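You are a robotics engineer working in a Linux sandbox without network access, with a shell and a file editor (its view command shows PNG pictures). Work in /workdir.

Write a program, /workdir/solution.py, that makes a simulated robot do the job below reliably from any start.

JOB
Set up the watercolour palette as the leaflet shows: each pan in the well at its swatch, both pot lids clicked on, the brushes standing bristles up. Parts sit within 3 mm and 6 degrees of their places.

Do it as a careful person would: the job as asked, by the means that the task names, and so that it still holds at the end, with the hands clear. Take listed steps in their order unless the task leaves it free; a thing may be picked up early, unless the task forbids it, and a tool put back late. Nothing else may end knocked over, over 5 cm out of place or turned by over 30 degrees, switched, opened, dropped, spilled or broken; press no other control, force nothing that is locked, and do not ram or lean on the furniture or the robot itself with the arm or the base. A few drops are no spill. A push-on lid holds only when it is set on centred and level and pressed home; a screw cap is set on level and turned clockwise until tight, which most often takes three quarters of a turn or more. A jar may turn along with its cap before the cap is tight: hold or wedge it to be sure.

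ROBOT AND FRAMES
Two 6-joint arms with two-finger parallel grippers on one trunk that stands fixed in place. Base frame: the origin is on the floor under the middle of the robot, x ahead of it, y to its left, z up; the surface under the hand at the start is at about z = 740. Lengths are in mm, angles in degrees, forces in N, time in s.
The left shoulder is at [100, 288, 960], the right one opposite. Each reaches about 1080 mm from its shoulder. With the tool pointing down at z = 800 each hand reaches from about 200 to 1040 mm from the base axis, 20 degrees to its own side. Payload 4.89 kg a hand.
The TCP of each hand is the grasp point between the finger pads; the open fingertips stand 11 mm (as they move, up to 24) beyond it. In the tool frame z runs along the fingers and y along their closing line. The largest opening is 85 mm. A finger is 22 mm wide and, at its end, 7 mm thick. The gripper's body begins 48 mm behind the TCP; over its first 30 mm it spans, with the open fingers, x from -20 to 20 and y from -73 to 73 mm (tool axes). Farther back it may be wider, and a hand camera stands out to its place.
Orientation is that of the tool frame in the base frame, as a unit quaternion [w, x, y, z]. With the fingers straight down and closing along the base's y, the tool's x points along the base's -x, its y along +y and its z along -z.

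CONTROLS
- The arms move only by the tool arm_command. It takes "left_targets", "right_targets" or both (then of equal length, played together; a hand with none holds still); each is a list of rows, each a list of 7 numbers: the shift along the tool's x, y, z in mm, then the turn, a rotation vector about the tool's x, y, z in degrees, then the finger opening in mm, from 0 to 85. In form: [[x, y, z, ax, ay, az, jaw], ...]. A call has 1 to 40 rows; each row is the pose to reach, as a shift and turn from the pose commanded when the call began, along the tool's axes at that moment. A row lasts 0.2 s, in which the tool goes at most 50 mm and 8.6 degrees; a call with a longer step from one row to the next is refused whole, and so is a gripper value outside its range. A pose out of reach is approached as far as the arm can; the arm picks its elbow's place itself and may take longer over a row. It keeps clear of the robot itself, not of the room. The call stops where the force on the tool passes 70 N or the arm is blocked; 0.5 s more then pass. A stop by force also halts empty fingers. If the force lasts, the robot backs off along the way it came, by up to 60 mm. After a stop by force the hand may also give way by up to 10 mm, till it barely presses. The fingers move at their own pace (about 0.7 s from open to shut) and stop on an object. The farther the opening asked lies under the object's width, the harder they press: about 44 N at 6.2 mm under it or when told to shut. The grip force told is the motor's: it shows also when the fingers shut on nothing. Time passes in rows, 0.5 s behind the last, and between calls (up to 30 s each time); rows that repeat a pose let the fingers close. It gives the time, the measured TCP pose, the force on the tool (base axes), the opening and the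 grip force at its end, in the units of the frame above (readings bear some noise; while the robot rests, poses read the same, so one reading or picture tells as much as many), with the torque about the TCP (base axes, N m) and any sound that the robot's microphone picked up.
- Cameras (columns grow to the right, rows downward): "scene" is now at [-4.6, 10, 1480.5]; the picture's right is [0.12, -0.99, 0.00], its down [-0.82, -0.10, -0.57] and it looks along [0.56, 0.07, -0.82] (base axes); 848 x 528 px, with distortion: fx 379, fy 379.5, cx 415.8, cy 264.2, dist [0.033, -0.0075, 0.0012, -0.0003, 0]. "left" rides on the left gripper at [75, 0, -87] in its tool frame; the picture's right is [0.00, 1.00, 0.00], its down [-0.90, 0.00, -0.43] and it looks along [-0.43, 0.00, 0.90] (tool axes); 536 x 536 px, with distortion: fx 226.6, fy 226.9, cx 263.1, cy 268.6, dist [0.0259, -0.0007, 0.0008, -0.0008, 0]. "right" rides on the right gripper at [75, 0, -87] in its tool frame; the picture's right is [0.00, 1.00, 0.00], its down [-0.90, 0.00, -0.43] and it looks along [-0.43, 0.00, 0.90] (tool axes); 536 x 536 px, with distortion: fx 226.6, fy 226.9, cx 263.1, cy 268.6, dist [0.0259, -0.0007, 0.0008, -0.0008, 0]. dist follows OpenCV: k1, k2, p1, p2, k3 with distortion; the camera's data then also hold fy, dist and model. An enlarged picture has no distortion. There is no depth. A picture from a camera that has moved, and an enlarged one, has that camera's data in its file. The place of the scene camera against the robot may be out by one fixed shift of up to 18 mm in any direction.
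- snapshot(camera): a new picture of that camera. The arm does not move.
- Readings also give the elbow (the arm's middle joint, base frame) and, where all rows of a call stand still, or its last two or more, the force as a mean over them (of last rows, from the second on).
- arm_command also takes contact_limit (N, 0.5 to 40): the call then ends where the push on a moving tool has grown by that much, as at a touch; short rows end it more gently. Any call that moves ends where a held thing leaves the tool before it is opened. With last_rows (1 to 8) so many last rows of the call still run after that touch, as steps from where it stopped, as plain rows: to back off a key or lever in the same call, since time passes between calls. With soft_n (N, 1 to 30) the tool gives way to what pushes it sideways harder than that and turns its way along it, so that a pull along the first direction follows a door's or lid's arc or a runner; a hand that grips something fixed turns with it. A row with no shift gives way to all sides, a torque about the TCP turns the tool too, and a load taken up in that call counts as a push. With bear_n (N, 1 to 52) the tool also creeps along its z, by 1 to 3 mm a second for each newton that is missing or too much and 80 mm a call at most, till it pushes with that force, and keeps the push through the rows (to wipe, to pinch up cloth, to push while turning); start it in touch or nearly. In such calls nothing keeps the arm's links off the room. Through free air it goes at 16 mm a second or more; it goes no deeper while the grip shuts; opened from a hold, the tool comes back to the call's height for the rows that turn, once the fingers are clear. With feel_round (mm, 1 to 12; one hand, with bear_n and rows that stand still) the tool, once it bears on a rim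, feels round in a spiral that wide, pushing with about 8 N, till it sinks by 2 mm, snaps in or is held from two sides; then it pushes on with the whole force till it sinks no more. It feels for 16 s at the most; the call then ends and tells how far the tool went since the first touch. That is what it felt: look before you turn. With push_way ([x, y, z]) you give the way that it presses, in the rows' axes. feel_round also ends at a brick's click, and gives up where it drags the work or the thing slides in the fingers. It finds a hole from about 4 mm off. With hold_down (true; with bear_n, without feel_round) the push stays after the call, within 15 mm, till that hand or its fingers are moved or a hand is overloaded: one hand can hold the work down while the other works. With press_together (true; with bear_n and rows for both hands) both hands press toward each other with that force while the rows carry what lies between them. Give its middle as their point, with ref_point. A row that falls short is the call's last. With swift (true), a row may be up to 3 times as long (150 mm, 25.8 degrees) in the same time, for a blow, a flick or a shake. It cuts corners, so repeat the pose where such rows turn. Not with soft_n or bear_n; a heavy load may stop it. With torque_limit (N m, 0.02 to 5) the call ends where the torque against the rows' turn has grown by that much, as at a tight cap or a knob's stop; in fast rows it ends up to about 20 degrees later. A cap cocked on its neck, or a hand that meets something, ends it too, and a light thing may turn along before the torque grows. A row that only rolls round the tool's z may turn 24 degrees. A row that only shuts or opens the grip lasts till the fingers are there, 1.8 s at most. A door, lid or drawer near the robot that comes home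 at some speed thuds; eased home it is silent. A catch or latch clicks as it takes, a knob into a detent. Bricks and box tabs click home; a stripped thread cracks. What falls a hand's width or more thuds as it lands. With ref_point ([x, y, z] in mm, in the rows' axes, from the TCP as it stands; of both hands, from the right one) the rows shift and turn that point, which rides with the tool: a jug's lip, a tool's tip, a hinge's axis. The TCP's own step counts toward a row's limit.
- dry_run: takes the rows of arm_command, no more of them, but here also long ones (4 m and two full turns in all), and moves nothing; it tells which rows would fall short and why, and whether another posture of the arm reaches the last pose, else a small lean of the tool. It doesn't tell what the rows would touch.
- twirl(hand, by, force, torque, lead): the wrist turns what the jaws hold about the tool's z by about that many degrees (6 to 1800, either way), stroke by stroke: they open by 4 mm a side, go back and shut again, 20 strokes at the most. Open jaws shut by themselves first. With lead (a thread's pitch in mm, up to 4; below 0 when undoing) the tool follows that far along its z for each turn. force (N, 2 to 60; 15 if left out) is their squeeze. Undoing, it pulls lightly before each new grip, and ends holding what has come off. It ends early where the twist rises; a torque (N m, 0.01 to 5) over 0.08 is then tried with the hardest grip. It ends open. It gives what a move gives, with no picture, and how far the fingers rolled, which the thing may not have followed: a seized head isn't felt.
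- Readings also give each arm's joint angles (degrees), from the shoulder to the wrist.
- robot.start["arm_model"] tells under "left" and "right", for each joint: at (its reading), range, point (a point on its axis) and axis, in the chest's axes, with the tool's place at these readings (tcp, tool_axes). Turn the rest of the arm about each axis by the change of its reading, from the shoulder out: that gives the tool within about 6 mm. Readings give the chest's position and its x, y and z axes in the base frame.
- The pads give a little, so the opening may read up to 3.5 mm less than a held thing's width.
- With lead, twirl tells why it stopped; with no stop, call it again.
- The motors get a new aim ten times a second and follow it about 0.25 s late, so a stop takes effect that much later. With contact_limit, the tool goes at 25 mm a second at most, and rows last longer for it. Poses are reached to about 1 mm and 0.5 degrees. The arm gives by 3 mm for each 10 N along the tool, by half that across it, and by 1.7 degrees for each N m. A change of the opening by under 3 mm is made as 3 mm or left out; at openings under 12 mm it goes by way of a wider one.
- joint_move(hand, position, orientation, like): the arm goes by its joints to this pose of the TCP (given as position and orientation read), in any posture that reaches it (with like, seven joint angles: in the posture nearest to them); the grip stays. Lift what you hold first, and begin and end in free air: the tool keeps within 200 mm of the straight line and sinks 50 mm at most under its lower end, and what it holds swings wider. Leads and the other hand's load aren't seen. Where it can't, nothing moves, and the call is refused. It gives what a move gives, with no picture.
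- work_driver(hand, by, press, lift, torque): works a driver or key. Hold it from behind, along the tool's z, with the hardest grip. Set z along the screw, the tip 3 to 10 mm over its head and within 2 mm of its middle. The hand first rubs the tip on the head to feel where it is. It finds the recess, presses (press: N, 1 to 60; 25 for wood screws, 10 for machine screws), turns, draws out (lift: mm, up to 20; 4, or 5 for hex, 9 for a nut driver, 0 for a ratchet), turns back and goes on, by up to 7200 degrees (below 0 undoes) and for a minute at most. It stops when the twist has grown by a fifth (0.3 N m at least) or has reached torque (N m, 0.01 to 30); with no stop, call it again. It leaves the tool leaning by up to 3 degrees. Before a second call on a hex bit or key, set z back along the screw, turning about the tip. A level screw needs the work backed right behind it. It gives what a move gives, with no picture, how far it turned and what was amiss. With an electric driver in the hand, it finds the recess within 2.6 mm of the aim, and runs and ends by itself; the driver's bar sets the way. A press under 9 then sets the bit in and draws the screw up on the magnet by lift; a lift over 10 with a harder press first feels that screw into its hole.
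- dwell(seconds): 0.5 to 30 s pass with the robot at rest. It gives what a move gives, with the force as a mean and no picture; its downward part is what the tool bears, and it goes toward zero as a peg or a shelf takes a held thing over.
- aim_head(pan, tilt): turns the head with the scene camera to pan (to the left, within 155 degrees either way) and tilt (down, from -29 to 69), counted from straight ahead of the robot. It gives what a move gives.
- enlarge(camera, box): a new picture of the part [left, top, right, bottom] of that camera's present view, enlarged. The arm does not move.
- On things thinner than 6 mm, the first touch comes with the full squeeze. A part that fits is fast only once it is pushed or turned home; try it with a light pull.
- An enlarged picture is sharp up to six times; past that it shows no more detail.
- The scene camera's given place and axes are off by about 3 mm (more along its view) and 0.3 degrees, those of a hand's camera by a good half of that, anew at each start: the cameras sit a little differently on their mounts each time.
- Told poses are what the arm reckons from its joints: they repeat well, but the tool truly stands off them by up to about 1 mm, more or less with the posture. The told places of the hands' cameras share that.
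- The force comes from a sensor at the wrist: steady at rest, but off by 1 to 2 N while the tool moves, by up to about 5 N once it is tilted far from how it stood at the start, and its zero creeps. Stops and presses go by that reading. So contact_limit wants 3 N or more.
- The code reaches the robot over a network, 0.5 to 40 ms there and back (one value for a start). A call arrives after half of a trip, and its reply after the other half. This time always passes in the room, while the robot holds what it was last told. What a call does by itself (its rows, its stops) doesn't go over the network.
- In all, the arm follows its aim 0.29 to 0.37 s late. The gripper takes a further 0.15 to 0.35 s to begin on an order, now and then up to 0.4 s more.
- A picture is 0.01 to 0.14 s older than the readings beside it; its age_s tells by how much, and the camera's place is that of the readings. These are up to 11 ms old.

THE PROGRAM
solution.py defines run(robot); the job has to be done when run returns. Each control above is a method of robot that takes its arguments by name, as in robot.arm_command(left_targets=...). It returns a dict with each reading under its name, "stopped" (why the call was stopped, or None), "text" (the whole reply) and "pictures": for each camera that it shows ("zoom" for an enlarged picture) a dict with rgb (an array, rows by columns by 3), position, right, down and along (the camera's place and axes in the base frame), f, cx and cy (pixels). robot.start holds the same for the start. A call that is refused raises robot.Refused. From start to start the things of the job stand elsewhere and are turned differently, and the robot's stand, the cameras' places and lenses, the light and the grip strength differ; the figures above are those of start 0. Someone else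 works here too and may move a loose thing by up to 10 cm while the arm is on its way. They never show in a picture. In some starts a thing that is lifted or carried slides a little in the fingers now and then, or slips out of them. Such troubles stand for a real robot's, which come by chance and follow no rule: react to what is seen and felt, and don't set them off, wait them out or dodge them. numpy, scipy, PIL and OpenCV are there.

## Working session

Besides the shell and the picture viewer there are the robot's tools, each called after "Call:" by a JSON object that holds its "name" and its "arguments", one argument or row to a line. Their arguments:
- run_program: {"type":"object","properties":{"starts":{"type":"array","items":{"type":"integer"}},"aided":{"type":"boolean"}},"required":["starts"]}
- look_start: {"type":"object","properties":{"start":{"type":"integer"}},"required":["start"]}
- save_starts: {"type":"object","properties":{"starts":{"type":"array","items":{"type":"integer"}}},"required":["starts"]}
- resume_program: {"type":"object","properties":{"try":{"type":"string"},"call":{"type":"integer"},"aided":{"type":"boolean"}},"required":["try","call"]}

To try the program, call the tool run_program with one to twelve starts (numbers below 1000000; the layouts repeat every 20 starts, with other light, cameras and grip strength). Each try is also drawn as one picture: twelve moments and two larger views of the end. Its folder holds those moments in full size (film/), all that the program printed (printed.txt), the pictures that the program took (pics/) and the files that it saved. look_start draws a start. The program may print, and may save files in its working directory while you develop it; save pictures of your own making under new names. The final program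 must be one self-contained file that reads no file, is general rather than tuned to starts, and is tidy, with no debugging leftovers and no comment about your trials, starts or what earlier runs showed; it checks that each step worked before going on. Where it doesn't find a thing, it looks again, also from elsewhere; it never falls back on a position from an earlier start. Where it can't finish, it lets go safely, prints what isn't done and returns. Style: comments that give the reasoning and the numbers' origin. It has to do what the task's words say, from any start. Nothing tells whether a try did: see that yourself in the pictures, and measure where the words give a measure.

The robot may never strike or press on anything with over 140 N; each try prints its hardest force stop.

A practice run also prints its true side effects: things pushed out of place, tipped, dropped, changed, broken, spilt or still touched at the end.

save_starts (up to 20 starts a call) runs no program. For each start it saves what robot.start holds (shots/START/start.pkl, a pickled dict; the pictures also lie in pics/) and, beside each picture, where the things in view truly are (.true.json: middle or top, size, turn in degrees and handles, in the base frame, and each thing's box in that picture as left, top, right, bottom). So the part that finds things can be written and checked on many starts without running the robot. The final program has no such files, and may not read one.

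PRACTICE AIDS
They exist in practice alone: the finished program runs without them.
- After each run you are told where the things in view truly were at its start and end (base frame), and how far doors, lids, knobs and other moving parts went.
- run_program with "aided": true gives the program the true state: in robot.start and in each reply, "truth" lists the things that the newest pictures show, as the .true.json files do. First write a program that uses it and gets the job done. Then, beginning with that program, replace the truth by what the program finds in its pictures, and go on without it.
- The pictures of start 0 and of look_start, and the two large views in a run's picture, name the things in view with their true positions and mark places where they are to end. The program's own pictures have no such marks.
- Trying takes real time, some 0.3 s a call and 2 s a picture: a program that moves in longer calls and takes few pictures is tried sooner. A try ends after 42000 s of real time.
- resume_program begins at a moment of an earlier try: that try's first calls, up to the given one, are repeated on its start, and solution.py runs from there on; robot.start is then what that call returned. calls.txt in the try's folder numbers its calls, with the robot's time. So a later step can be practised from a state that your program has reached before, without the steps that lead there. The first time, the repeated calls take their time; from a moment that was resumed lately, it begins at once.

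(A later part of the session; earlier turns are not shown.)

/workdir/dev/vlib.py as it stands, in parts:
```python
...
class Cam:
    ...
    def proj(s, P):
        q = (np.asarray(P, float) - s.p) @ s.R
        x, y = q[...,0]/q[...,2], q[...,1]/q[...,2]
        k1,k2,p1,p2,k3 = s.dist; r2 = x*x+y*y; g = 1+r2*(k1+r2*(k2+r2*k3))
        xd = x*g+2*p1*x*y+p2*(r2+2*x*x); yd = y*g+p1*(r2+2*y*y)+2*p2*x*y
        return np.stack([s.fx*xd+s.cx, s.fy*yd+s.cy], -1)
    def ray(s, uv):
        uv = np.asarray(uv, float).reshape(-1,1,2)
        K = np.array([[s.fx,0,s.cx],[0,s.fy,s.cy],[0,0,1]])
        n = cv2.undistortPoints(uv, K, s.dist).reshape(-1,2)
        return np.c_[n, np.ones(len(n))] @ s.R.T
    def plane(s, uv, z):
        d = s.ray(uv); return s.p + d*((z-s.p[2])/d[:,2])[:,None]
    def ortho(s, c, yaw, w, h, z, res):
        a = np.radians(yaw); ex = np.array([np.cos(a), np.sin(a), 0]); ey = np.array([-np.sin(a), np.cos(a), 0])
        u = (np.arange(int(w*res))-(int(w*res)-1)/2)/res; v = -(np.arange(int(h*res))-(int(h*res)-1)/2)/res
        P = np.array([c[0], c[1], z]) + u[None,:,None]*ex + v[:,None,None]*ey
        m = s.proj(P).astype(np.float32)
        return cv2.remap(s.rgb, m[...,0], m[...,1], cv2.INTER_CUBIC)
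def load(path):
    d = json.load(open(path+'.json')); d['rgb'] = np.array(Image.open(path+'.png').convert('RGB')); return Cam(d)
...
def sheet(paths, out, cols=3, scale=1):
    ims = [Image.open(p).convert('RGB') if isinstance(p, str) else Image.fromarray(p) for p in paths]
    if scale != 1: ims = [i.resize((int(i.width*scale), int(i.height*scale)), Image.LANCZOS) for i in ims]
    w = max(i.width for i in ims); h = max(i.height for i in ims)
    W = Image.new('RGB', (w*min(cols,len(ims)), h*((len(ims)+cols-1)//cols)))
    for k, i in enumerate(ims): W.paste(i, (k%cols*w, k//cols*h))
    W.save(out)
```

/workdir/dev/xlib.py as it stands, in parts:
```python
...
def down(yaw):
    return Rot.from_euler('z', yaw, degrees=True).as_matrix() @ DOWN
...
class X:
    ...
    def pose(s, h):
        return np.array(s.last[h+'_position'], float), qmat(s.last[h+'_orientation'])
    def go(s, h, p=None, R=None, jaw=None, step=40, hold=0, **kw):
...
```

View /workdir/v/a.png

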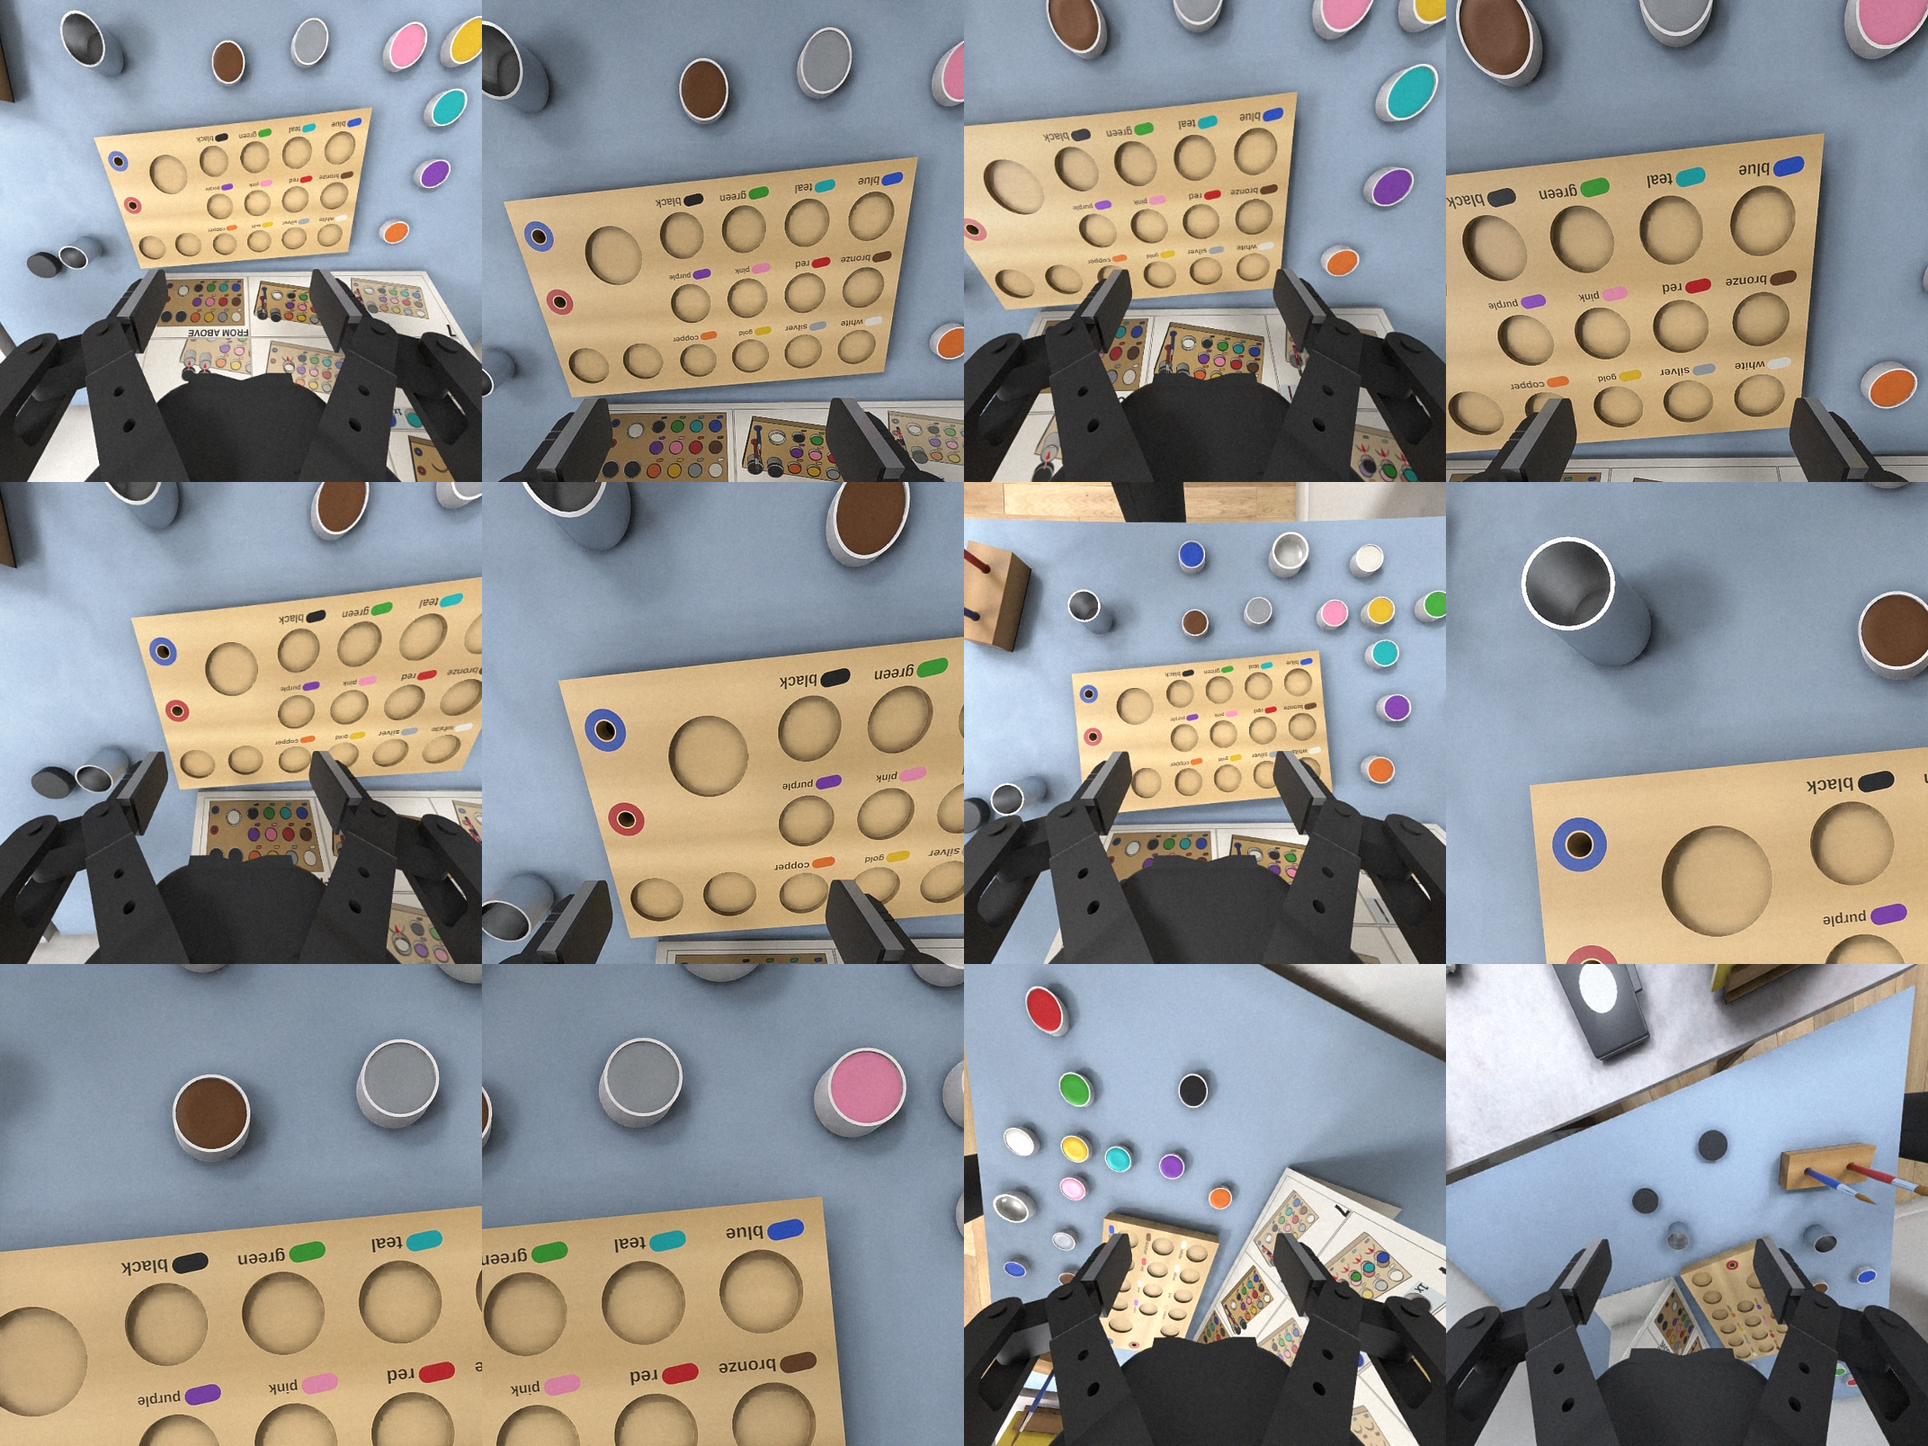

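View /workdir/v/b.png

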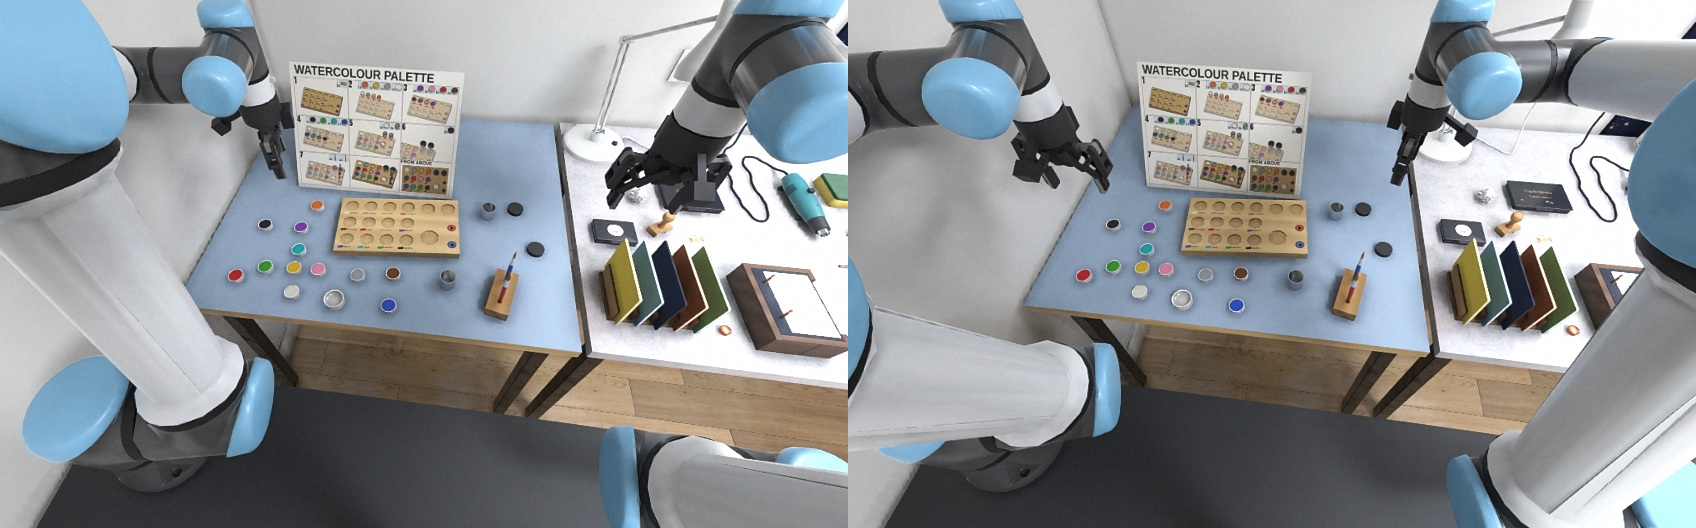

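```bash
cd /workdir; cat > dev/m1.py <<'EOF'
import sys,glob; sys.path.insert(0,'dev')
from vlib import *
ims=[]
for n in ['006_zoom','010_zoom','015_zoom']:
    c=load('runs/004_start0/pics/'+n)
    ims.append(c.ortho([594,126],-85,320,190,762,3))
sheet(ims,'v/a.png',2)
EOF
python3 dev/m1.py
```

```text
(no output)
```

View /workdir/v/a.png

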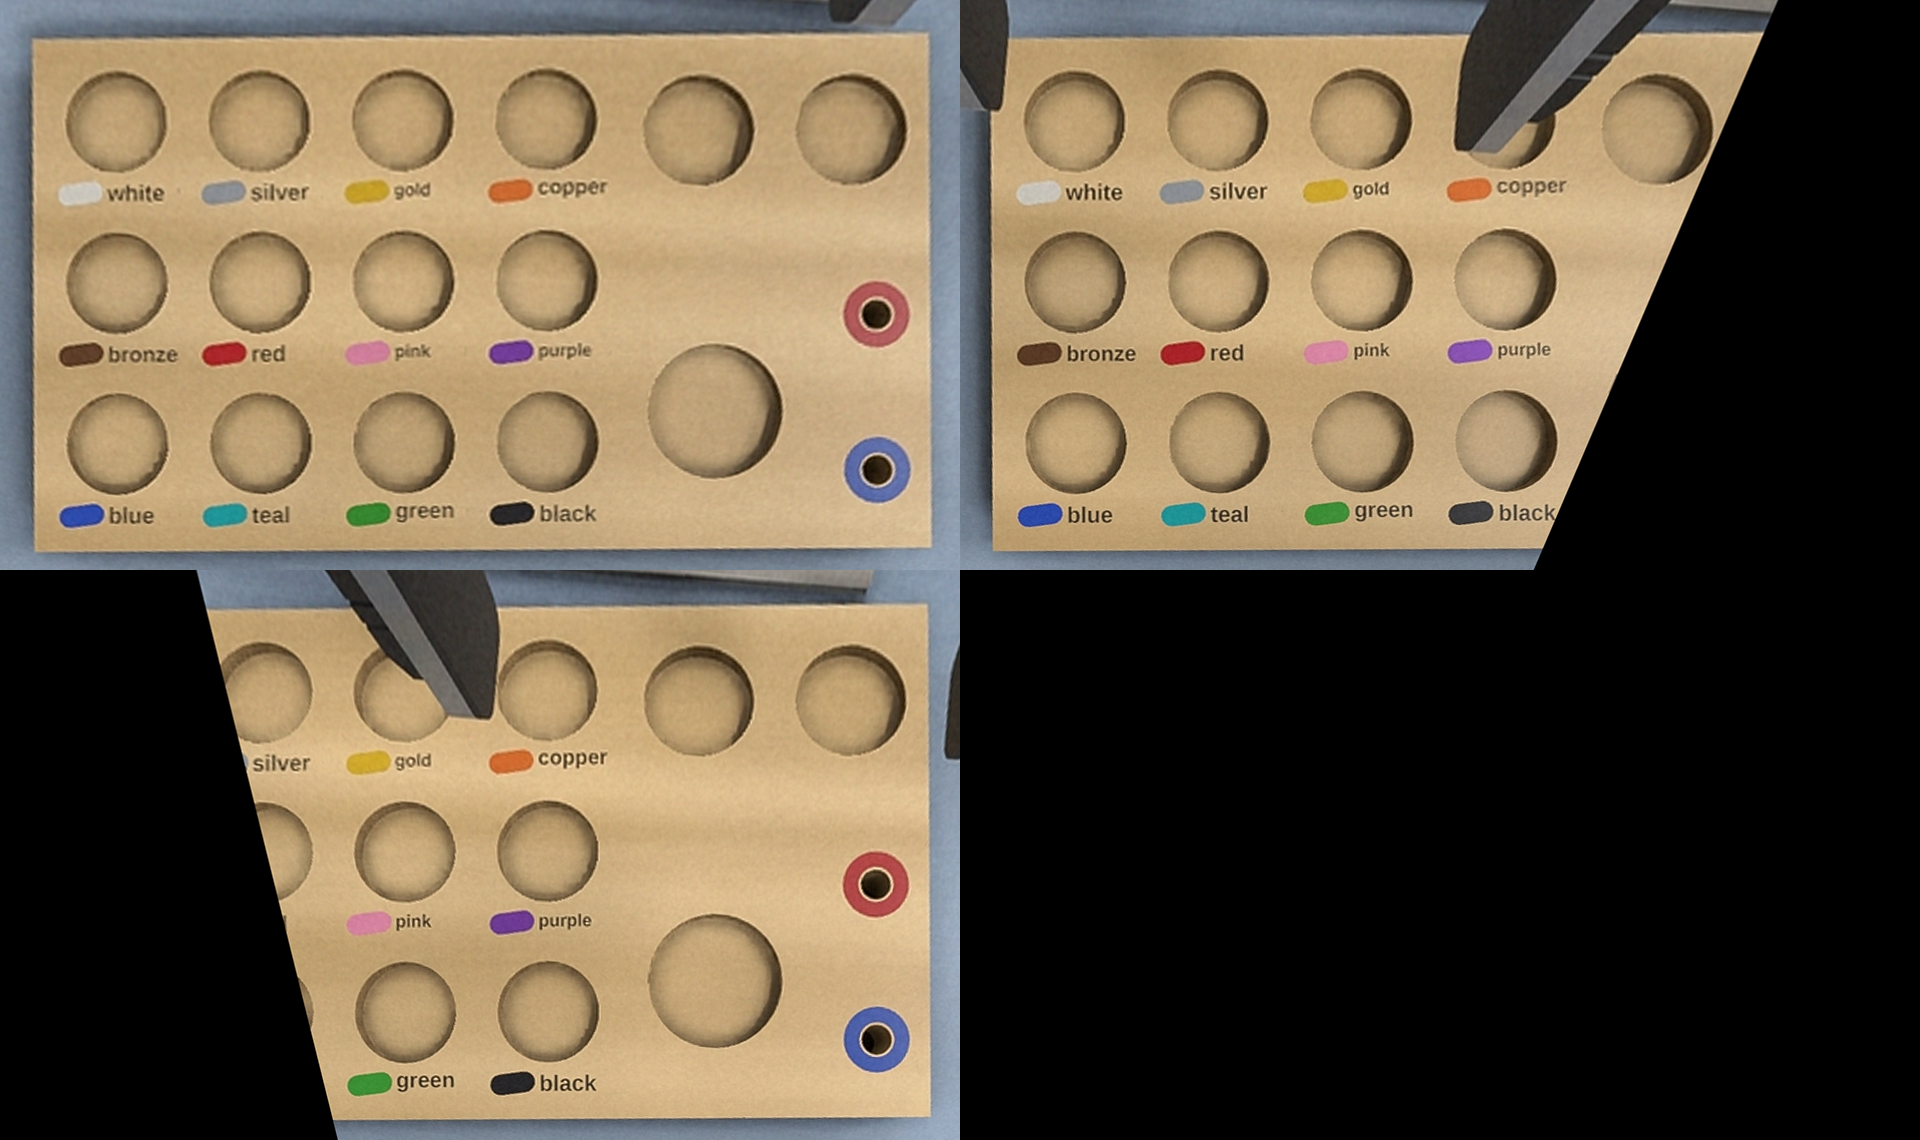

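```bash
cd /workdir; cat > dev/m2.py <<'EOF'
import sys,glob; sys.path.insert(0,'dev')
from vlib import *
from scipy.optimize import least_squares
from scipy.spatial.transform import Rotation as Rot
np.set_printoptions(precision=2,suppress=True,linewidth=150)
def circ(cx,cy,r,n=48):
    a=np.linspace(0,2*np.pi,n,endpoint=False); N=np.c_[np.cos(a),np.sin(a)]; return np.array([cx,cy])+r*N,N
def pill(cx,cy,h,r,ang):
    a=np.radians(np.linspace(-75,75,7)); P=[];N=[]
    for s in (1,-1):
        n=s*np.c_[np.cos(a),np.sin(a)]; P.append(n*r+[s*h,0]); N.append(n)
        t=np.linspace(-1,1,6); P.append(np.c_[t*h,0*t+s*r]); N.append(np.c_[0*t,0*t+s])
    c,s=np.cos(np.radians(ang)),np.sin(np.radians(ang)); R=np.array([[c,-s],[s,c]])
    return np.vstack(P)@R.T+[cx,cy],np.vstack(N)@R.T
def rect():
    P=[];N=[]
    for s in (1,-1):
        t=np.linspace(-145,145,60); P.append(np.c_[t,0*t+s*86]); N.append(np.c_[0*t,0*t+s])
        t=np.linspace(-82,82,40); P.append(np.c_[0*t+s*150,t]); N.append(np.c_[0*t+s,0*t])
    return np.vstack(P),np.vstack(N)
shapes=[('rect',[])]
for j in range(3):
    for i in range(4): shapes.append(('c',[-122+48*i,58-54*j,17]))
shapes+= [('c',[73,54,18.5]),('c',[124,54,18.5]),('c',[78,-40,22.5]),('c',[132,-8,11]),('c',[132,-60,11])]
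for j in range(3):
    for i in range(4): shapes.append(('p',[-134.3+48*i,34-54*j,4,3.5,8]))
def model(sh):
    o=[rect() if k=='rect' else circ(*p) if k=='c' else pill(*p) for k,p in sh]
    return np.vstack([a for a,b in o]),np.vstack([b for a,b in o]),np.concatenate([[i]*len(a) for i,(a,b) in enumerate(o)])
def search(img,uv,n,rng):
    t=np.arange(-rng-1,rng+1.01,0.5); tan=np.c_[-n[:,1],n[:,0]]
    pr=0
    for o in (-1,0,1):
        m=(uv[:,None]+t[None,:,None]*n[:,None]+o*tan[:,None]).astype(np.float32)
        pr=pr+cv2.remap(img,m[...,0],m[...,1],cv2.INTER_CUBIC)/3
    g=np.linalg.norm(pr[:,3:]-pr[:,:-3],axis=2); tt=(t[3:]+t[:-3])/2
    k=np.clip(g.argmax(1),1,g.shape[1]-2); i=np.arange(len(k))
    a,b,c=g[i,k-1],g[i,k],g[i,k+1]; off=np.clip(0.5*(a-c)/np.minimum(a-2*b+c,-1e-6),-1,1)
    ok=(b>14)&(b>=a)&(b>=c)&(uv>4).all(1)&(uv<531).all(1)
    return uv+(tt[k]+0.5*off)[:,None]*n,ok
names=['006_zoom','010_zoom','015_zoom','019_zoom','020_zoom','021_zoom']
cams=[load('runs/004_start0/pics/'+n) for n in names]
poses=np.array([[594,126,762,0,0,np.radians(-84.6)]]*len(cams),float)
def W(P,q): return np.c_[P,0*P[:,0]]@Rot.from_rotvec(q[3:]).as_matrix().T+q[:3]
def unpack(x):
    sh=[];k=0
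    for t,p in shapes: sh.append((t,x[k:k+len(p)])); k+=len(p)
    return sh,x[k:].reshape(-1,6)
x=np.r_[np.concatenate([p for t,p in shapes]),poses.ravel()]
for it,rng in enumerate([5,4,3,2,2,1.5]):
    sh,poses=unpack(x); P,N,ids=model(sh); obs=[]
    for c,q in zip(cams,poses):
        uv=c.proj(W(P,q)); T=np.c_[-N[:,1],N[:,0]]; t=c.proj(W(P+0.1*T,q))-uv; t/=np.linalg.norm(t,axis=1)[:,None]; n=np.c_[t[:,1],-t[:,0]]
        e,ok=search(c.rgb.astype(np.float32),uv,n,rng); obs.append((e,n,ok))
    x0=x.copy()
    def res(x):
        sh,poses=unpack(x); P,N,ids=model(sh)
        return np.concatenate([((c.proj(W(P,q))-e)*n).sum(1)[ok] for c,q,(e,n,ok) in zip(cams,poses,obs)]+[(x-x0)[:-36]*(10 if it<2 else 0.01)])
    r=least_squares(res,x,loss='cauchy',f_scale=0.4,x_scale='jac',max_nfev=15); x=r.x
    print(it,len(r.fun),np.median(abs(r.fun)))
sh,poses=unpack(x)
for s in sh: print(s)
for q in poses: print(q[:3],Rot.from_rotvec(q[3:]).as_euler('xyz',degrees=True))
EOF
python3 dev/m2.py
```

```text
0 3727 0.11959394800791545
1 4460 0.06942589768292966
2 4457 0.06657759166710124
3 4451 0.0684022329073604
4 4452 0.06867929260863262
5 4454 0.06896429110697025
('rect', array([], dtype=float64))
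('c', array([-121.9 ,   57.88,   16.95]))
('c', array([-73.89,  57.85,  16.95]))
('c', array([-25.89,  57.84,  16.95]))
('c', array([22.09, 57.82, 16.93]))
('c', array([-121.91,    3.93,   16.96]))
('c', array([-73.9 ,   3.92,  16.95]))
('c', array([-25.91,   3.91,  16.94]))
('c', array([22.06,  3.9 , 16.94]))
('c', array([-121.91,  -50.03,   16.96]))
('c', array([-73.9 , -50.03,  16.95]))
('c', array([-25.91, -50.05,  16.96]))
('c', array([ 22.07, -50.05,  16.96]))
('c', array([73.08, 53.83, 18.44]))
('c', array([124.04,  53.8 ,  18.43]))
('c', array([ 78.03, -40.06,  22.44]))
('c', array([132.08,  -8.03,  10.99]))
('c', array([132.06, -60.02,  11.  ]))
('p', array([-134.  ,   34.04,    3.92,    3.55,    6.8 ]))
('p', array([-85.95,  34.  ,   3.9 ,   3.54,   7.67]))
('p', array([-37.95,  33.97,   3.95,   3.51,   6.93]))
('p', array([10.08, 33.97,  3.94,  3.49,  7.05]))
('p', array([-134.02,  -20.01,    3.99,    3.49,    7.1 ]))
('p', array([-85.98, -20.02,   3.97,   3.48,   7.13]))
('p', array([-37.98, -20.03,   3.97,   3.51,   7.31]))
('p', array([ 10.04, -20.03,   3.96,   3.49,   7.24]))
('p', array([-134.02,  -74.02,    4.  ,    3.46,    7.07]))
('p', array([-86.  , -74.02,   3.97,   3.47,   7.23]))
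('p', array([-37.98, -74.03,   3.98,   3.49,   7.17]))
('p', array([ 10.04, -74.03,   3.98,   3.48,   7.14]))
[591.7  125.46 761.04] [ -0.1   -0.18 -84.71]
[591.95 125.73 761.38] [ -0.1   -0.18 -84.7 ]
[591.84 125.66 760.72] [ -0.12  -0.18 -84.7 ]
[591.65 125.8  761.98] [ -0.07  -0.07 -84.67]
[591.67 125.82 761.91] [ -0.09  -0.11 -84.65]
[591.7  125.79 761.91] [ -0.11  -0.14 -84.64]
```

```bash
cd /workdir; cat > dev/m3.py <<'EOF'
import sys,glob; sys.path.insert(0,'dev')
from vlib import *
from scipy.optimize import least_squares
np.set_printoptions(precision=1,suppress=True,linewidth=150)
# scene camera shift from truth boxes
for s in range(0,20,2):
    c=load(f'shots/{s}/pics/000_scene'); T=json.load(open(f'shots/{s}/pics/000_scene.true.json'))['things']
    T=[t for t in T if 'pan' in t['name'] and 'box' in t]
    P=np.array([t['centre'] for t in T]); uv=np.array([[(t['box'][0]+t['box'][2])/2,(t['box'][1]+t['box'][3])/2] for t in T])
    print(s,(c.plane(uv,746)-P).mean(0))
c=load('runs/003_start0/pics/001_zoom')
BL,BR=c.plane([[145,476],[704,521]],740); print(BL,BR,np.linalg.norm(BR-BL))
e=(BR-BL)/np.linalg.norm(BR-BL)
for B,uv in ((BL,[111,24]),(BR,[749,63])):
    d=c.ray(uv)[0]; t=((B-c.p)@e)/(d@e); print(c.p+t*d, c.p+t*d-B)
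ims=[]
for s in range(20):
    c=load(f'shots/{s}/pics/000_scene'); T=json.load(open(f'shots/{s}/pics/000_scene.true.json'))['things']
    p=T[0]['centre']
    o=c.ortho([700,150],-90,1100,1000,740,0.36)
    for y in range(-400,701,100): cv2.line(o,(int((700-y)*.36),0),(int((700-y)*.36),6 if y else 20),(255,0,0))
    for x in range(200,1201,100): cv2.line(o,(0,int((1200-x)*.36)),(6 if x!=700 else 20,int((1200-x)*.36)),(255,0,0))
    ims.append(o)
sheet(ims,'v/a.png',5)
EOF
python3 dev/m3.py
```

```text
0 [11.3  2.5  0. ]
2 [-4.8 11.2  0. ]
4 [ 9.7 -9.6  0. ]
6 [-3.4 -1.7  0. ]
8 [-0.  10.8  0. ]
10 [ -1.6 -14.5   0. ]
12 [11.3  1.   0. ]
14 [ -2.3 -13.5   0. ]
16 [13.8  9.2  0. ]
18 [-11.8   8.3   0. ]
[724.7 424.3 740. ] [729.1   2.5 740. ] 421.7718224777156
[ 877.   425.9 1000.9] [152.3   1.6 260.9]
[885.3   4.2 998.1] [156.2   1.6 258.1]
```

View /workdir/v/a.png

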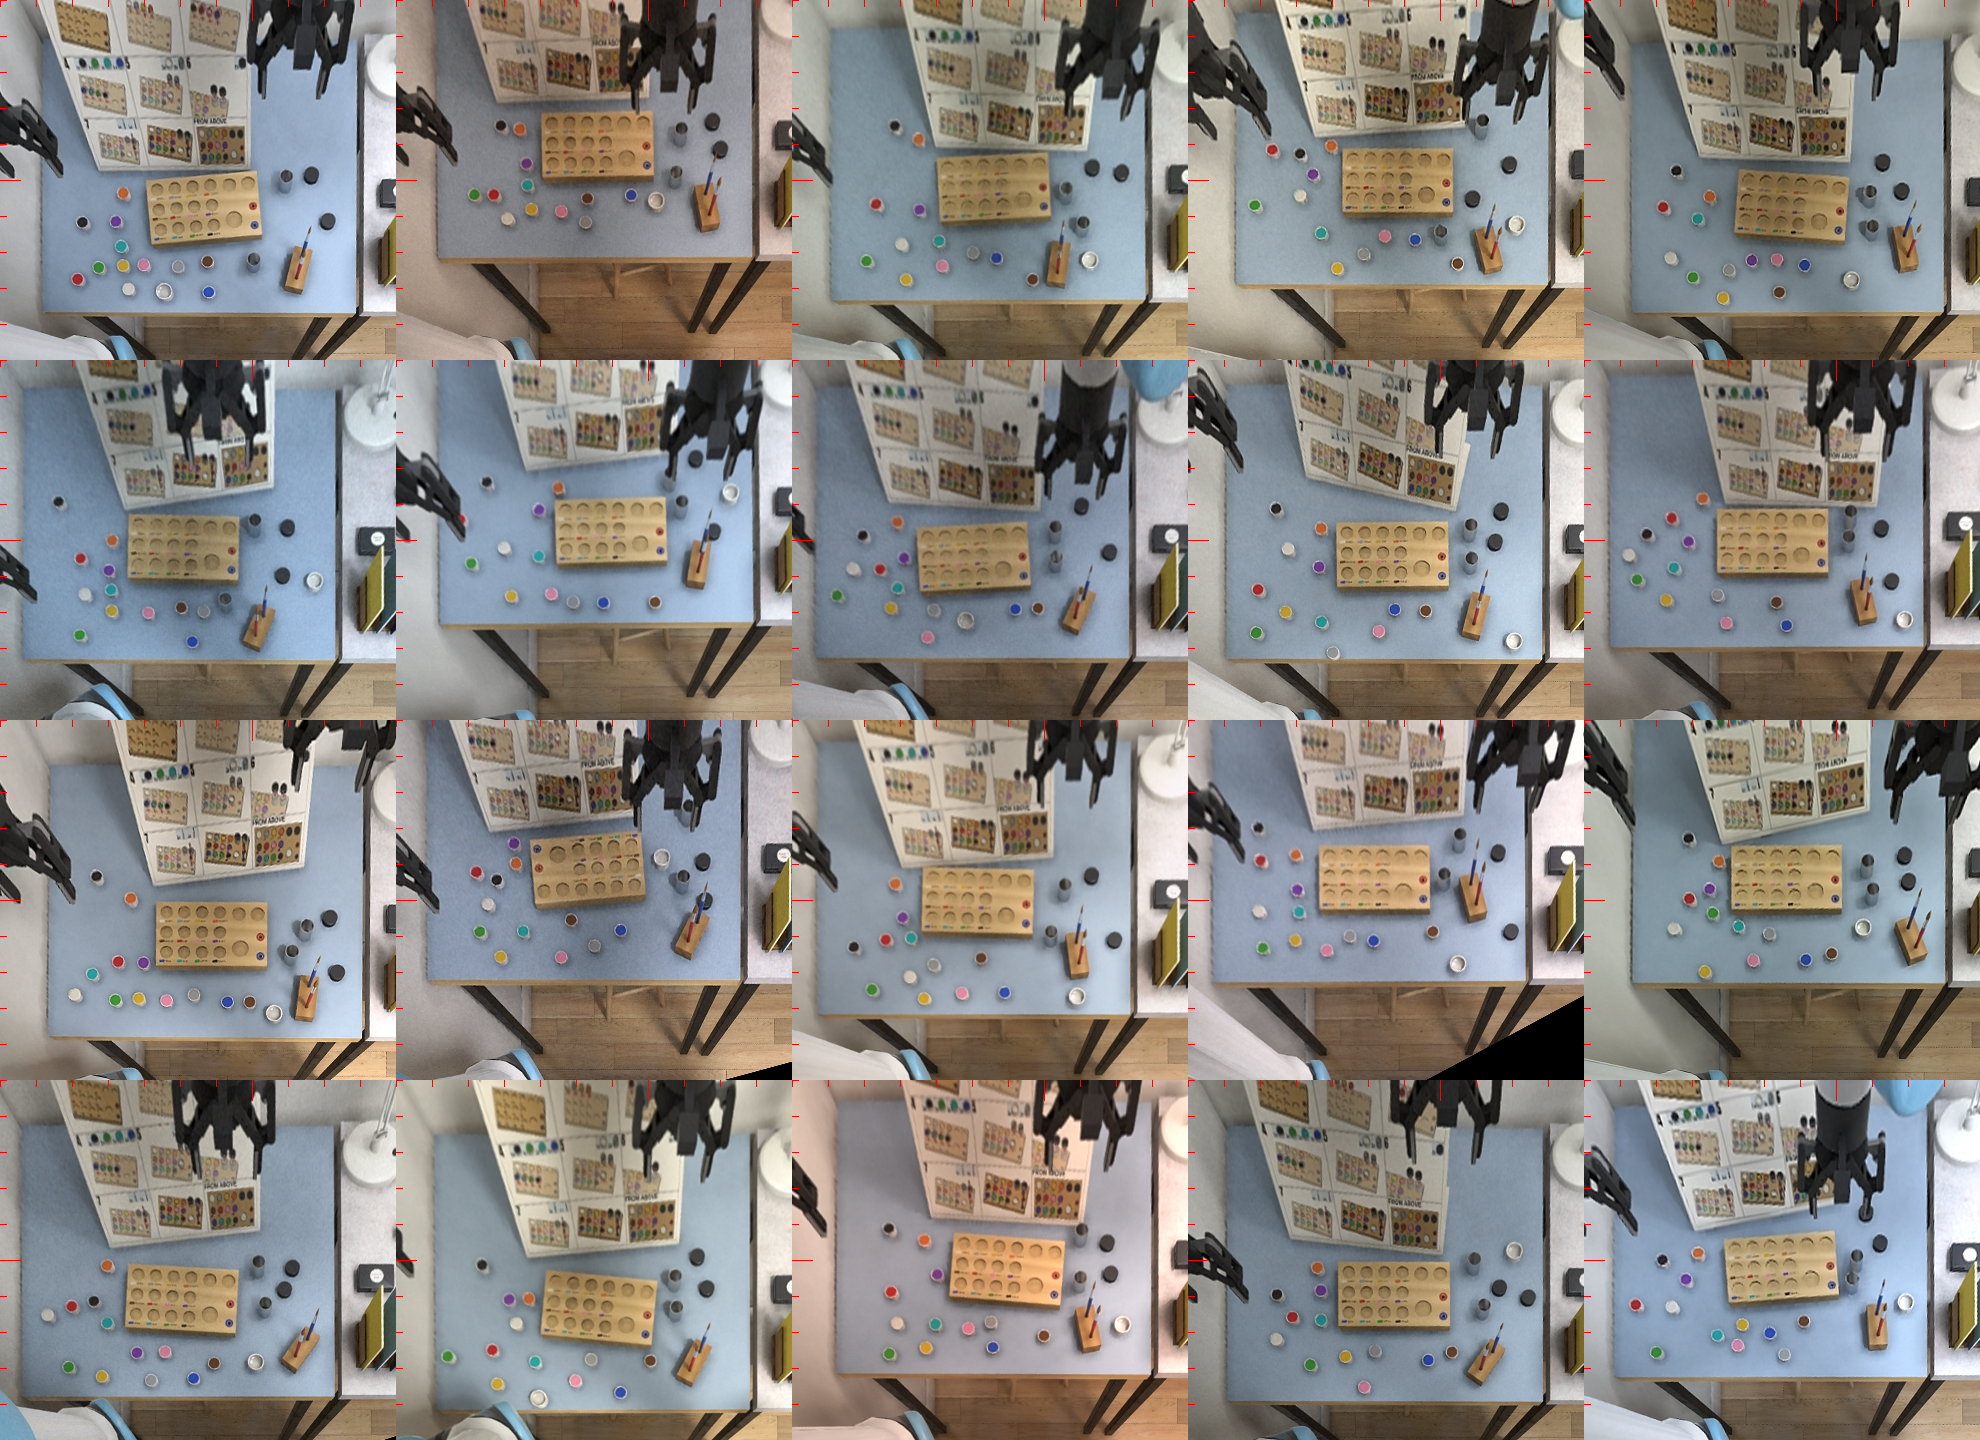

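```bash
cd /workdir; cat > dev/e2.py <<'EOF'
def run(robot):
    x = X(robot)
    out = open('log.txt','w')
    def P(*a): print(*a, file=out, flush=True)
    h='left'
    cp, cR = x.pose(h); cR = down(0)
    def mv(p, R=None, jaw=85, hold=0, step=40, **kw):
        nonlocal cp, cR
        R = cR if R is None else R; p=np.array(p,float)
        d = cR.T@(p-cp); rv=np.degrees(Rot.from_matrix(cR.T@R).as_rotvec())
        n = int(max(1, np.ceil(np.linalg.norm(d)/step), np.ceil(np.linalg.norm(rv)/8)))
        rows = [[*(d*i/n), *(rv*i/n), jaw] for i in range(1, n+1)]; rows += [rows[-1]]*hold
        x.last = robot.arm_command(**{h+'_targets': [[float(v) for v in r] for r in rows]}, **kw)
        m, mR = x.pose(h); cp, cR = p, R
        P(x.last['clock'], 'to', p.round(1), 'err', (m-p).round(1), np.degrees(Rot.from_matrix(mR@R.T).as_rotvec()).round(2), 'F', x.last[h+'_contact_force'], 'gap', x.last[h+'_finger_gap'], x.last['stopped'], {k: v for k, v in x.last.items() if k not in robot.start and 'allow' not in k and 'mean' not in k})
    def dw(t):
        x.last = robot.dwell(seconds=t); P('   dwell', (x.pose(h)[0]-cp).round(1), x.last[h+'_contact_force'], x.last[h+'_finger_gap'])
    x.go('right', [450,-350,1050], down(0))
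    mv([520,300,900]); dw(1); dw(1)
    for d in ([20,0,0],[-20,0,0],[0,20,0],[0,-20,0]):
        mv(np.array([520,300,830])+d); mv([520,300,830]); dw(0.5); mv([520,300,800]); dw(0.5)
    for d in ([.3,0,0],[.6,0,0],[.9,0,0],[.6,0,0],[.3,0,0],[0,0,0],[0,.4,0],[0,.8,0],[0,.4,0],[0,0,0]):
        mv(np.array([520,300,800])+d)
    for jaw in (85,60,48,40,33,12,0):
        mv([520,300,775],jaw=jaw,hold=4)
        mv([520,300,745],jaw=jaw,step=2,contact_limit=4); 
        m=x.pose(h)[0]; P('  touch', jaw, m); dw(0.5)
        x.last=robot.arm_command(left_targets=[[0,0,-10,0,0,0,jaw]]); P('  after up10', x.pose(h)[0]); cp=x.pose(h)[0]; cp[:2]=520,300
    mv([520,300,1000],jaw=0)
    robot.snapshot(camera='left')
    # wall: tool pointing towards +y, tilted 60 degrees
    R=Rot.from_euler('x',60,degrees=True).as_matrix()@down(90)
    mv([600,450,1000],R,jaw=0)
    mv([600,540,1000],R,jaw=0)
    mv([600,680,1000],R,jaw=0,step=4,contact_limit=4); P(x.pose(h)[0])
    robot.snapshot(camera='left'); robot.snapshot(camera='scene')
    x.go('left',[600,450,1000],jaw=0)
EOF
cat dev/xlib.py dev/e2.py > solution.py; python3 -c "
import sys; sys.path.insert(0,'dev')
from vlib import *
c=load('shots/1/pics/000_left'); print(c.p)
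"
```

```text
[ 424.3  410.3 1076.8]
```

Call:
{"name": "run_program", "arguments": {
  "starts": [1]
}}

```text
start 1: the program ran to its end; ended at 88 s after 70 calls; force stops 0; side effects: none; picture: runs/005_start1/film.png
truly, at the start (base frame, mm): wooden palette middle [760.0, 131.0, 751.0], turned -89.0 degrees; deep white pan middle [568.0, 380.0, 746.0], turned -98.0 degrees; deep silver pan middle [558.0, 167.0, 746.0], turned 34.0 degrees; deep gold pan middle [594.0, 314.0, 746.0], turned -121.0 degrees; deep copper pan middle [813.0, 345.0, 746.0], turned -87.0 degrees; deep bronze pan middle [623.0, 161.0, 746.0], turned 13.0 degrees; deep red pan middle [634.0, 417.0, 746.0], turned -102.0 degrees; deep pink pan middle [588.0, 233.0, 746.0], turned -83.0 degrees; deep purple pan middle [719.0, 327.0, 746.0], turned 9.0 degrees; deep blue pan middle [632.0, 41.0, 746.0], turned -7.0 degrees; deep teal pan middle [660.0, 325.0, 746.0], turned -88.0 degrees; deep green pan middle [634.0, 470.0, 746.0], turned -89.0 degrees; deep black pan middle [822.0, 397.0, 746.0], turned -6.0 degrees; steel water pot middle [789.0, -94.0, 757.0], turned -156.0 degrees; steel water pot middle [674.0, -79.0, 757.0], turned 93.0 degrees; mixing dish middle [614.0, -27.0, 748.0], turned 9.0 degrees
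truly, at the end (base frame, mm): wooden palette middle [760.0, 131.0, 751.0], turned -89.0 degrees; deep white pan middle [568.0, 380.0, 746.0], turned -98.0 degrees; deep silver pan middle [558.0, 167.0, 746.0], turned 34.0 degrees; deep gold pan middle [594.0, 314.0, 746.0], turned -121.0 degrees; deep copper pan middle [813.0, 345.0, 746.0], turned -87.0 degrees; deep bronze pan middle [623.0, 161.0, 746.0], turned 13.0 degrees; deep red pan middle [634.0, 417.0, 746.0], turned -102.0 degrees; deep pink pan middle [588.0, 233.0, 746.0], turned -83.0 degrees; deep purple pan middle [719.0, 327.0, 746.0], turned 9.0 degrees; deep blue pan middle [632.0, 41.0, 746.0], turned -7.0 degrees; deep teal pan middle [660.0, 325.0, 746.0], turned -88.0 degrees; deep green pan middle [634.0, 470.0, 746.0], turned -89.0 degrees; deep black pan middle [822.0, 397.0, 746.0], turned -6.0 degrees; steel water pot middle [789.0, -94.0, 757.0], turned -156.0 degrees; steel water pot middle [674.0, -79.0, 757.0], turned 93.0 degrees; mixing dish middle [614.0, -27.0, 748.0], turned 9.0 degrees
```

```bash
cd /workdir; ls runs/005_start1; cat runs/005_start1/log.txt | cut -c1-260
```

```text
calls.txt
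film
film.png
log.txt
pics
printed.txt
solution.py
4.0 to [520. 300. 900.] err [-0.4  0.1  0.4] [0.11 0.11 0.  ] F [0.2, 0.4, 0.2] gap 85.2 None {}
   dwell [-0.4  0.3  0.3] [0.3, 0.6, 0.3] 85.2
   dwell [-0.4  0.3  0.3] [0.2, 0.4, 0.3] 85.2
8.2 to [540. 300. 830.] err [ 0.  -0.5 -0.4] [0.   0.11 0.  ] F [-1.1, -0.3, 0.7] gap 85.2 None {}
9.0 to [520. 300. 830.] err [ 0.1 -0.5 -0.2] [ 0.   -0.11  0.  ] F [-0.2, 0.1, 0.2] gap 85.2 None {}
   dwell [ 0.3 -0.5 -0.2] [0.2, 0.1, 0.3] 85.2
11.0 to [520. 300. 800.] err [ 0.7 -0.6  0. ] [0.   0.   0.11] F [-0.6, 0.4, 0.2] gap 85.2 None {}
   dwell [ 0.6 -0.6  0.1] [-0.8, 0.4, 0.4] 85.2
12.9 to [500. 300. 830.] err [-0.3  0.   0.1] [-0.11 -0.11  0.11] F [0.2, -0.2, -0.2] gap 85.2 None {}
13.8 to [520. 300. 830.] err [ 0.5  0.2 -0.2] [0.   0.11 0.  ] F [-0.2, 0.2, -0.4] gap 85.2 None {}
   dwell [ 0.4  0.2 -0.1] [-0.4, 0.3, -0.4] 85.2
15.7 to [520. 300. 800.] err [ 0.3 -0.1 -0.3] [0.   0.   0.11] F [0.0, 0.6, 0.4] gap 85.2 None {}
   dwell [ 0.2 -0.1 -0.1] [0.1, 0.7, 0.3] 85.2
17.6 to [520. 320. 830.] err [ 0.1 -0.4  0.3] [-0.11 -0.11  0.  ] F [0.4, 1.0, -0.4] gap 85.2 None {}
18.5 to [520. 300. 830.] err [ 0.1 -0.1 -0.1] [0. 0. 0.] F [-0.2, 0.6, 0.0] gap 85.2 None {}
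   dwell [ 0.1 -0.1  0. ] [-0.2, 0.6, -0.1] 85.2
20.4 to [520. 300. 800.] err [ 0.4 -0.2 -0.3] [0.   0.11 0.  ] F [-0.1, 0.7, -0.2] gap 85.2 None {}
   dwell [ 0.3 -0.1 -0.1] [-0.4, 0.5, 0.1] 85.2
22.3 to [520. 280. 830.] err [0.3 0.1 0.1] [0. 0. 0.] F [-0.5, 0.4, -0.8] gap 85.2 None {}
23.2 to [520. 300. 830.] err [ 0.  -0.6 -0.1] [-0.11  0.    0.  ] F [-0.5, 0.1, 0.1] gap 85.2 None {}
   dwell [ 0.  -0.7 -0.1] [-0.4, -0.2, 0.3] 85.2
25.1 to [520. 300. 800.] err [ 0.4  0.2 -0.4] [0.   0.11 0.  ] F [-0.4, 0.3, -0.4] gap 85.2 None {}
   dwell [0.2 0.  0. ] [-0.6, 0.5, 0.4] 85.2
27.0 to [520.3 300.  800. ] err [-0.1  0.   0. ] [0. 0. 0.] F [-0.6, 0.5, 0.6] gap 85.2 None {}
27.9 to [520.6 300.  800. ] err [0.4 0.  0. ] [0. 0. 0.] F [-0.7, 0.7, 0.0] gap 85.2 None {}
28.8 to [520.9 300.  800. ] err [ 0.   0.  -0.1] [0. 0. 0.] F [-0.8, 0.5, -0.1] gap 85.2 None {}
29.7 to [520.6 300.  800. ] err [ 0.3  0.  -0.1] [0. 0. 0.] F [-0.7, 0.7, 0.0] gap 85.2 None {}
30.5 to [520.3 300.  800. ] err [ 0.  -0.1  0. ] [0. 0. 0.] F [-0.4, 0.2, 0.1] gap 85.2 None {}
31.4 to [520. 300. 800.] err [ 0.4 -0.1  0. ] [0. 0. 0.] F [-0.2, 0.3, 0.1] gap 85.2 None {}
32.3 to [520.  300.4 800. ] err [ 0.4 -0.5  0. ] [0. 0. 0.] F [-0.2, 0.3, 0.1] gap 85.2 None {}
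33.2 to [520.  300.8 800. ] err [ 0.1  0.2 -0.1] [-0.11  0.    0.  ] F [-0.4, 0.1, -0.2] gap 85.2 None {}
34.0 to [520.  300.4 800. ] err [ 0.2 -0.4  0.1] [0. 0. 0.] F [-0.7, -0.2, 0.1] gap 85.2 None {}
34.9 to [520. 300. 800.] err [0.2 0.  0.1] [0. 0. 0.] F [-0.6, -0.1, 0.2] gap 85.2 None {}
36.6 to [520. 300. 775.] err [ 0.  -0.1  0.3] [0. 0. 0.] F [0.0, -0.2, -0.1] gap 85.2 None {}
40.0 to [520. 300. 745.] err [ 0.  -0.4  5.7] [0. 0. 0.] F [-0.4, 0.4, 0.8] gap 85.2 stopped in row 14 (left hand): the force on the tool changed by as much as was asked; the commanded pose now lies on the row's line, as far along as the tool got {'stopped in 
  touch 85 [520.  299.6 750.7]
   dwell [ 0.  -0.4  5.7] [-0.6, 0.5, 0.5] 85.2
  after up10 [519.9 299.6 760.7]
43.6 to [520. 300. 775.] err [-0.2 -0.2 -0.3] [0. 0. 0.] F [0.0, 0.5, -0.1] gap 60.4 None {}
46.2 to [520. 300. 745.] err [ 0.2 -0.4 13.3] [0. 0. 0.] F [-0.5, -0.5, 0.5] gap 60.4 stopped in row 10 (left hand): the force on the tool changed by as much as was asked; the commanded pose now lies on the row's line, as far along as the tool got {'stopped in
  touch 60 [520.2 299.6 758.3]
   dwell [ 0.2 -0.4 13.3] [-0.4, -0.1, -0.2] 60.4
  after up10 [520.2 299.6 768.2]
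49.8 to [520. 300. 775.] err [ 0.1 -0.5  0.5] [0. 0. 0.] F [-0.8, -0.5, -0.7] gap 48.4 None {}
52.2 to [520. 300. 745.] err [ 0.5 -0.6 16.2] [0. 0. 0.] F [-0.3, 0.0, 0.4] gap 48.4 stopped in row 9 (left hand): the force on the tool changed by as much as was asked; the commanded pose now lies on the row's line, as far along as the tool got {'stopped in r
  touch 48 [520.5 299.4 761.2]
   dwell [ 0.5 -0.5 16.2] [-0.4, 0.5, -0.3] 48.4
  after up10 [520.3 299.4 770.8]
55.8 to [520. 300. 775.] err [ 0.5 -0.5  0. ] [0. 0. 0.] F [-0.8, 0.3, 0.2] gap 40.4 None {}
58.1 to [520. 300. 745.] err [ 0.1 -0.6 17.3] [0. 0. 0.] F [-0.2, 0.0, 1.1] gap 40.4 stopped in row 9 (left hand): the force on the tool changed by as much as was asked; the commanded pose now lies on the row's line, as far along as the tool got {'stopped in r
  touch 40 [520.1 299.4 762.3]
   dwell [ 0.  -0.6 17.3] [-0.3, 0.3, 0.4] 40.4
  after up10 [520.  299.2 771.7]
61.7 to [520. 300. 775.] err [-0.1 -0.5 -0.2] [ 0.   -0.11  0.  ] F [1.1, -0.2, -0.1] gap 33.1 None {}
63.9 to [520. 300. 745.] err [ 0.1 -0.8 18. ] [0. 0. 0.] F [0.5, 0.0, 0.6] gap 33.1 stopped in row 8 (left hand): the force on the tool changed by as much as was asked; the commanded pose now lies on the row's line, as far along as the tool got {'stopped in ro
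  touch 33 [520.1 299.2 763. ]
   dwell [ 0.1 -0.7 18. ] [0.2, 0.2, 0.2] 33.1
  after up10 [520.  299.4 772.9]
67.5 to [520. 300. 775.] err [ 0.1 -0.6  0.1] [ 0.   -0.11  0.  ] F [-0.4, 0.7, 0.1] gap 12.4 None {}
69.6 to [520. 300. 745.] err [ 0.1  0.  19.1] [0. 0. 0.] F [0.1, -0.1, 1.2] gap 12.4 stopped in row 8 (left hand): the force on the tool changed by as much as was asked; the commanded pose now lies on the row's line, as far along as the tool got {'stopped in r
  touch 12 [520.1 300.  764.1]
   dwell [ 0.1  0.  19.2] [-0.1, -0.1, 0.3] 12.4
  after up10 [520.  300.  773.9]
73.2 to [520. 300. 775.] err [ 0.  -0.1  0. ] [ 0.   -0.11  0.  ] F [-0.3, 0.6, 0.0] gap 0.0 None {}
75.3 to [520. 300. 745.] err [ 0.3 -0.1 18.8] [0. 0. 0.] F [-0.2, 0.1, 0.9] gap 0.0 stopped in row 8 (left hand): the force on the tool changed by as much as was asked; the commanded pose now lies on the row's line, as far along as the tool got {'stopped in ro
  touch 0 [520.3 299.9 763.8]
   dwell [ 0.3 -0.1 18.8] [-0.4, 0.2, 0.7] 0.0
  after up10 [520.  299.9 773.5]
79.1 to [ 520.  300. 1000.] err [-0.3 -0.2 -0.4] [ 0.   -0.11  0.  ] F [-0.3, 0.2, -0.4] gap 0.0 None {}
82.7 to [ 600.  450. 1000.] err [-0.1 -0.3 -0.1] [ 0.02 -0.13 -0.26] F [-0.6, 0.8, -0.1] gap 0.0 None {}
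84.0 to [ 600.  540. 1000.] err [-0.3 -0.2  0. ] [-0.09 -0.12  0.21] F [-0.8, 0.5, 0.2] gap 0.0 None {}
86.2 to [ 600.  680. 1000.] err [   0.2 -114.7   -0.2] [-0.02 -0.05  0.25] F [-0.4, 0.0, -0.5] gap 0.0 stopped in row 8 (left hand): the force on the tool changed by as much as was asked; the commanded pose now lies on the row's line, as far along as the tool 
[600.2 565.3 999.8]
```

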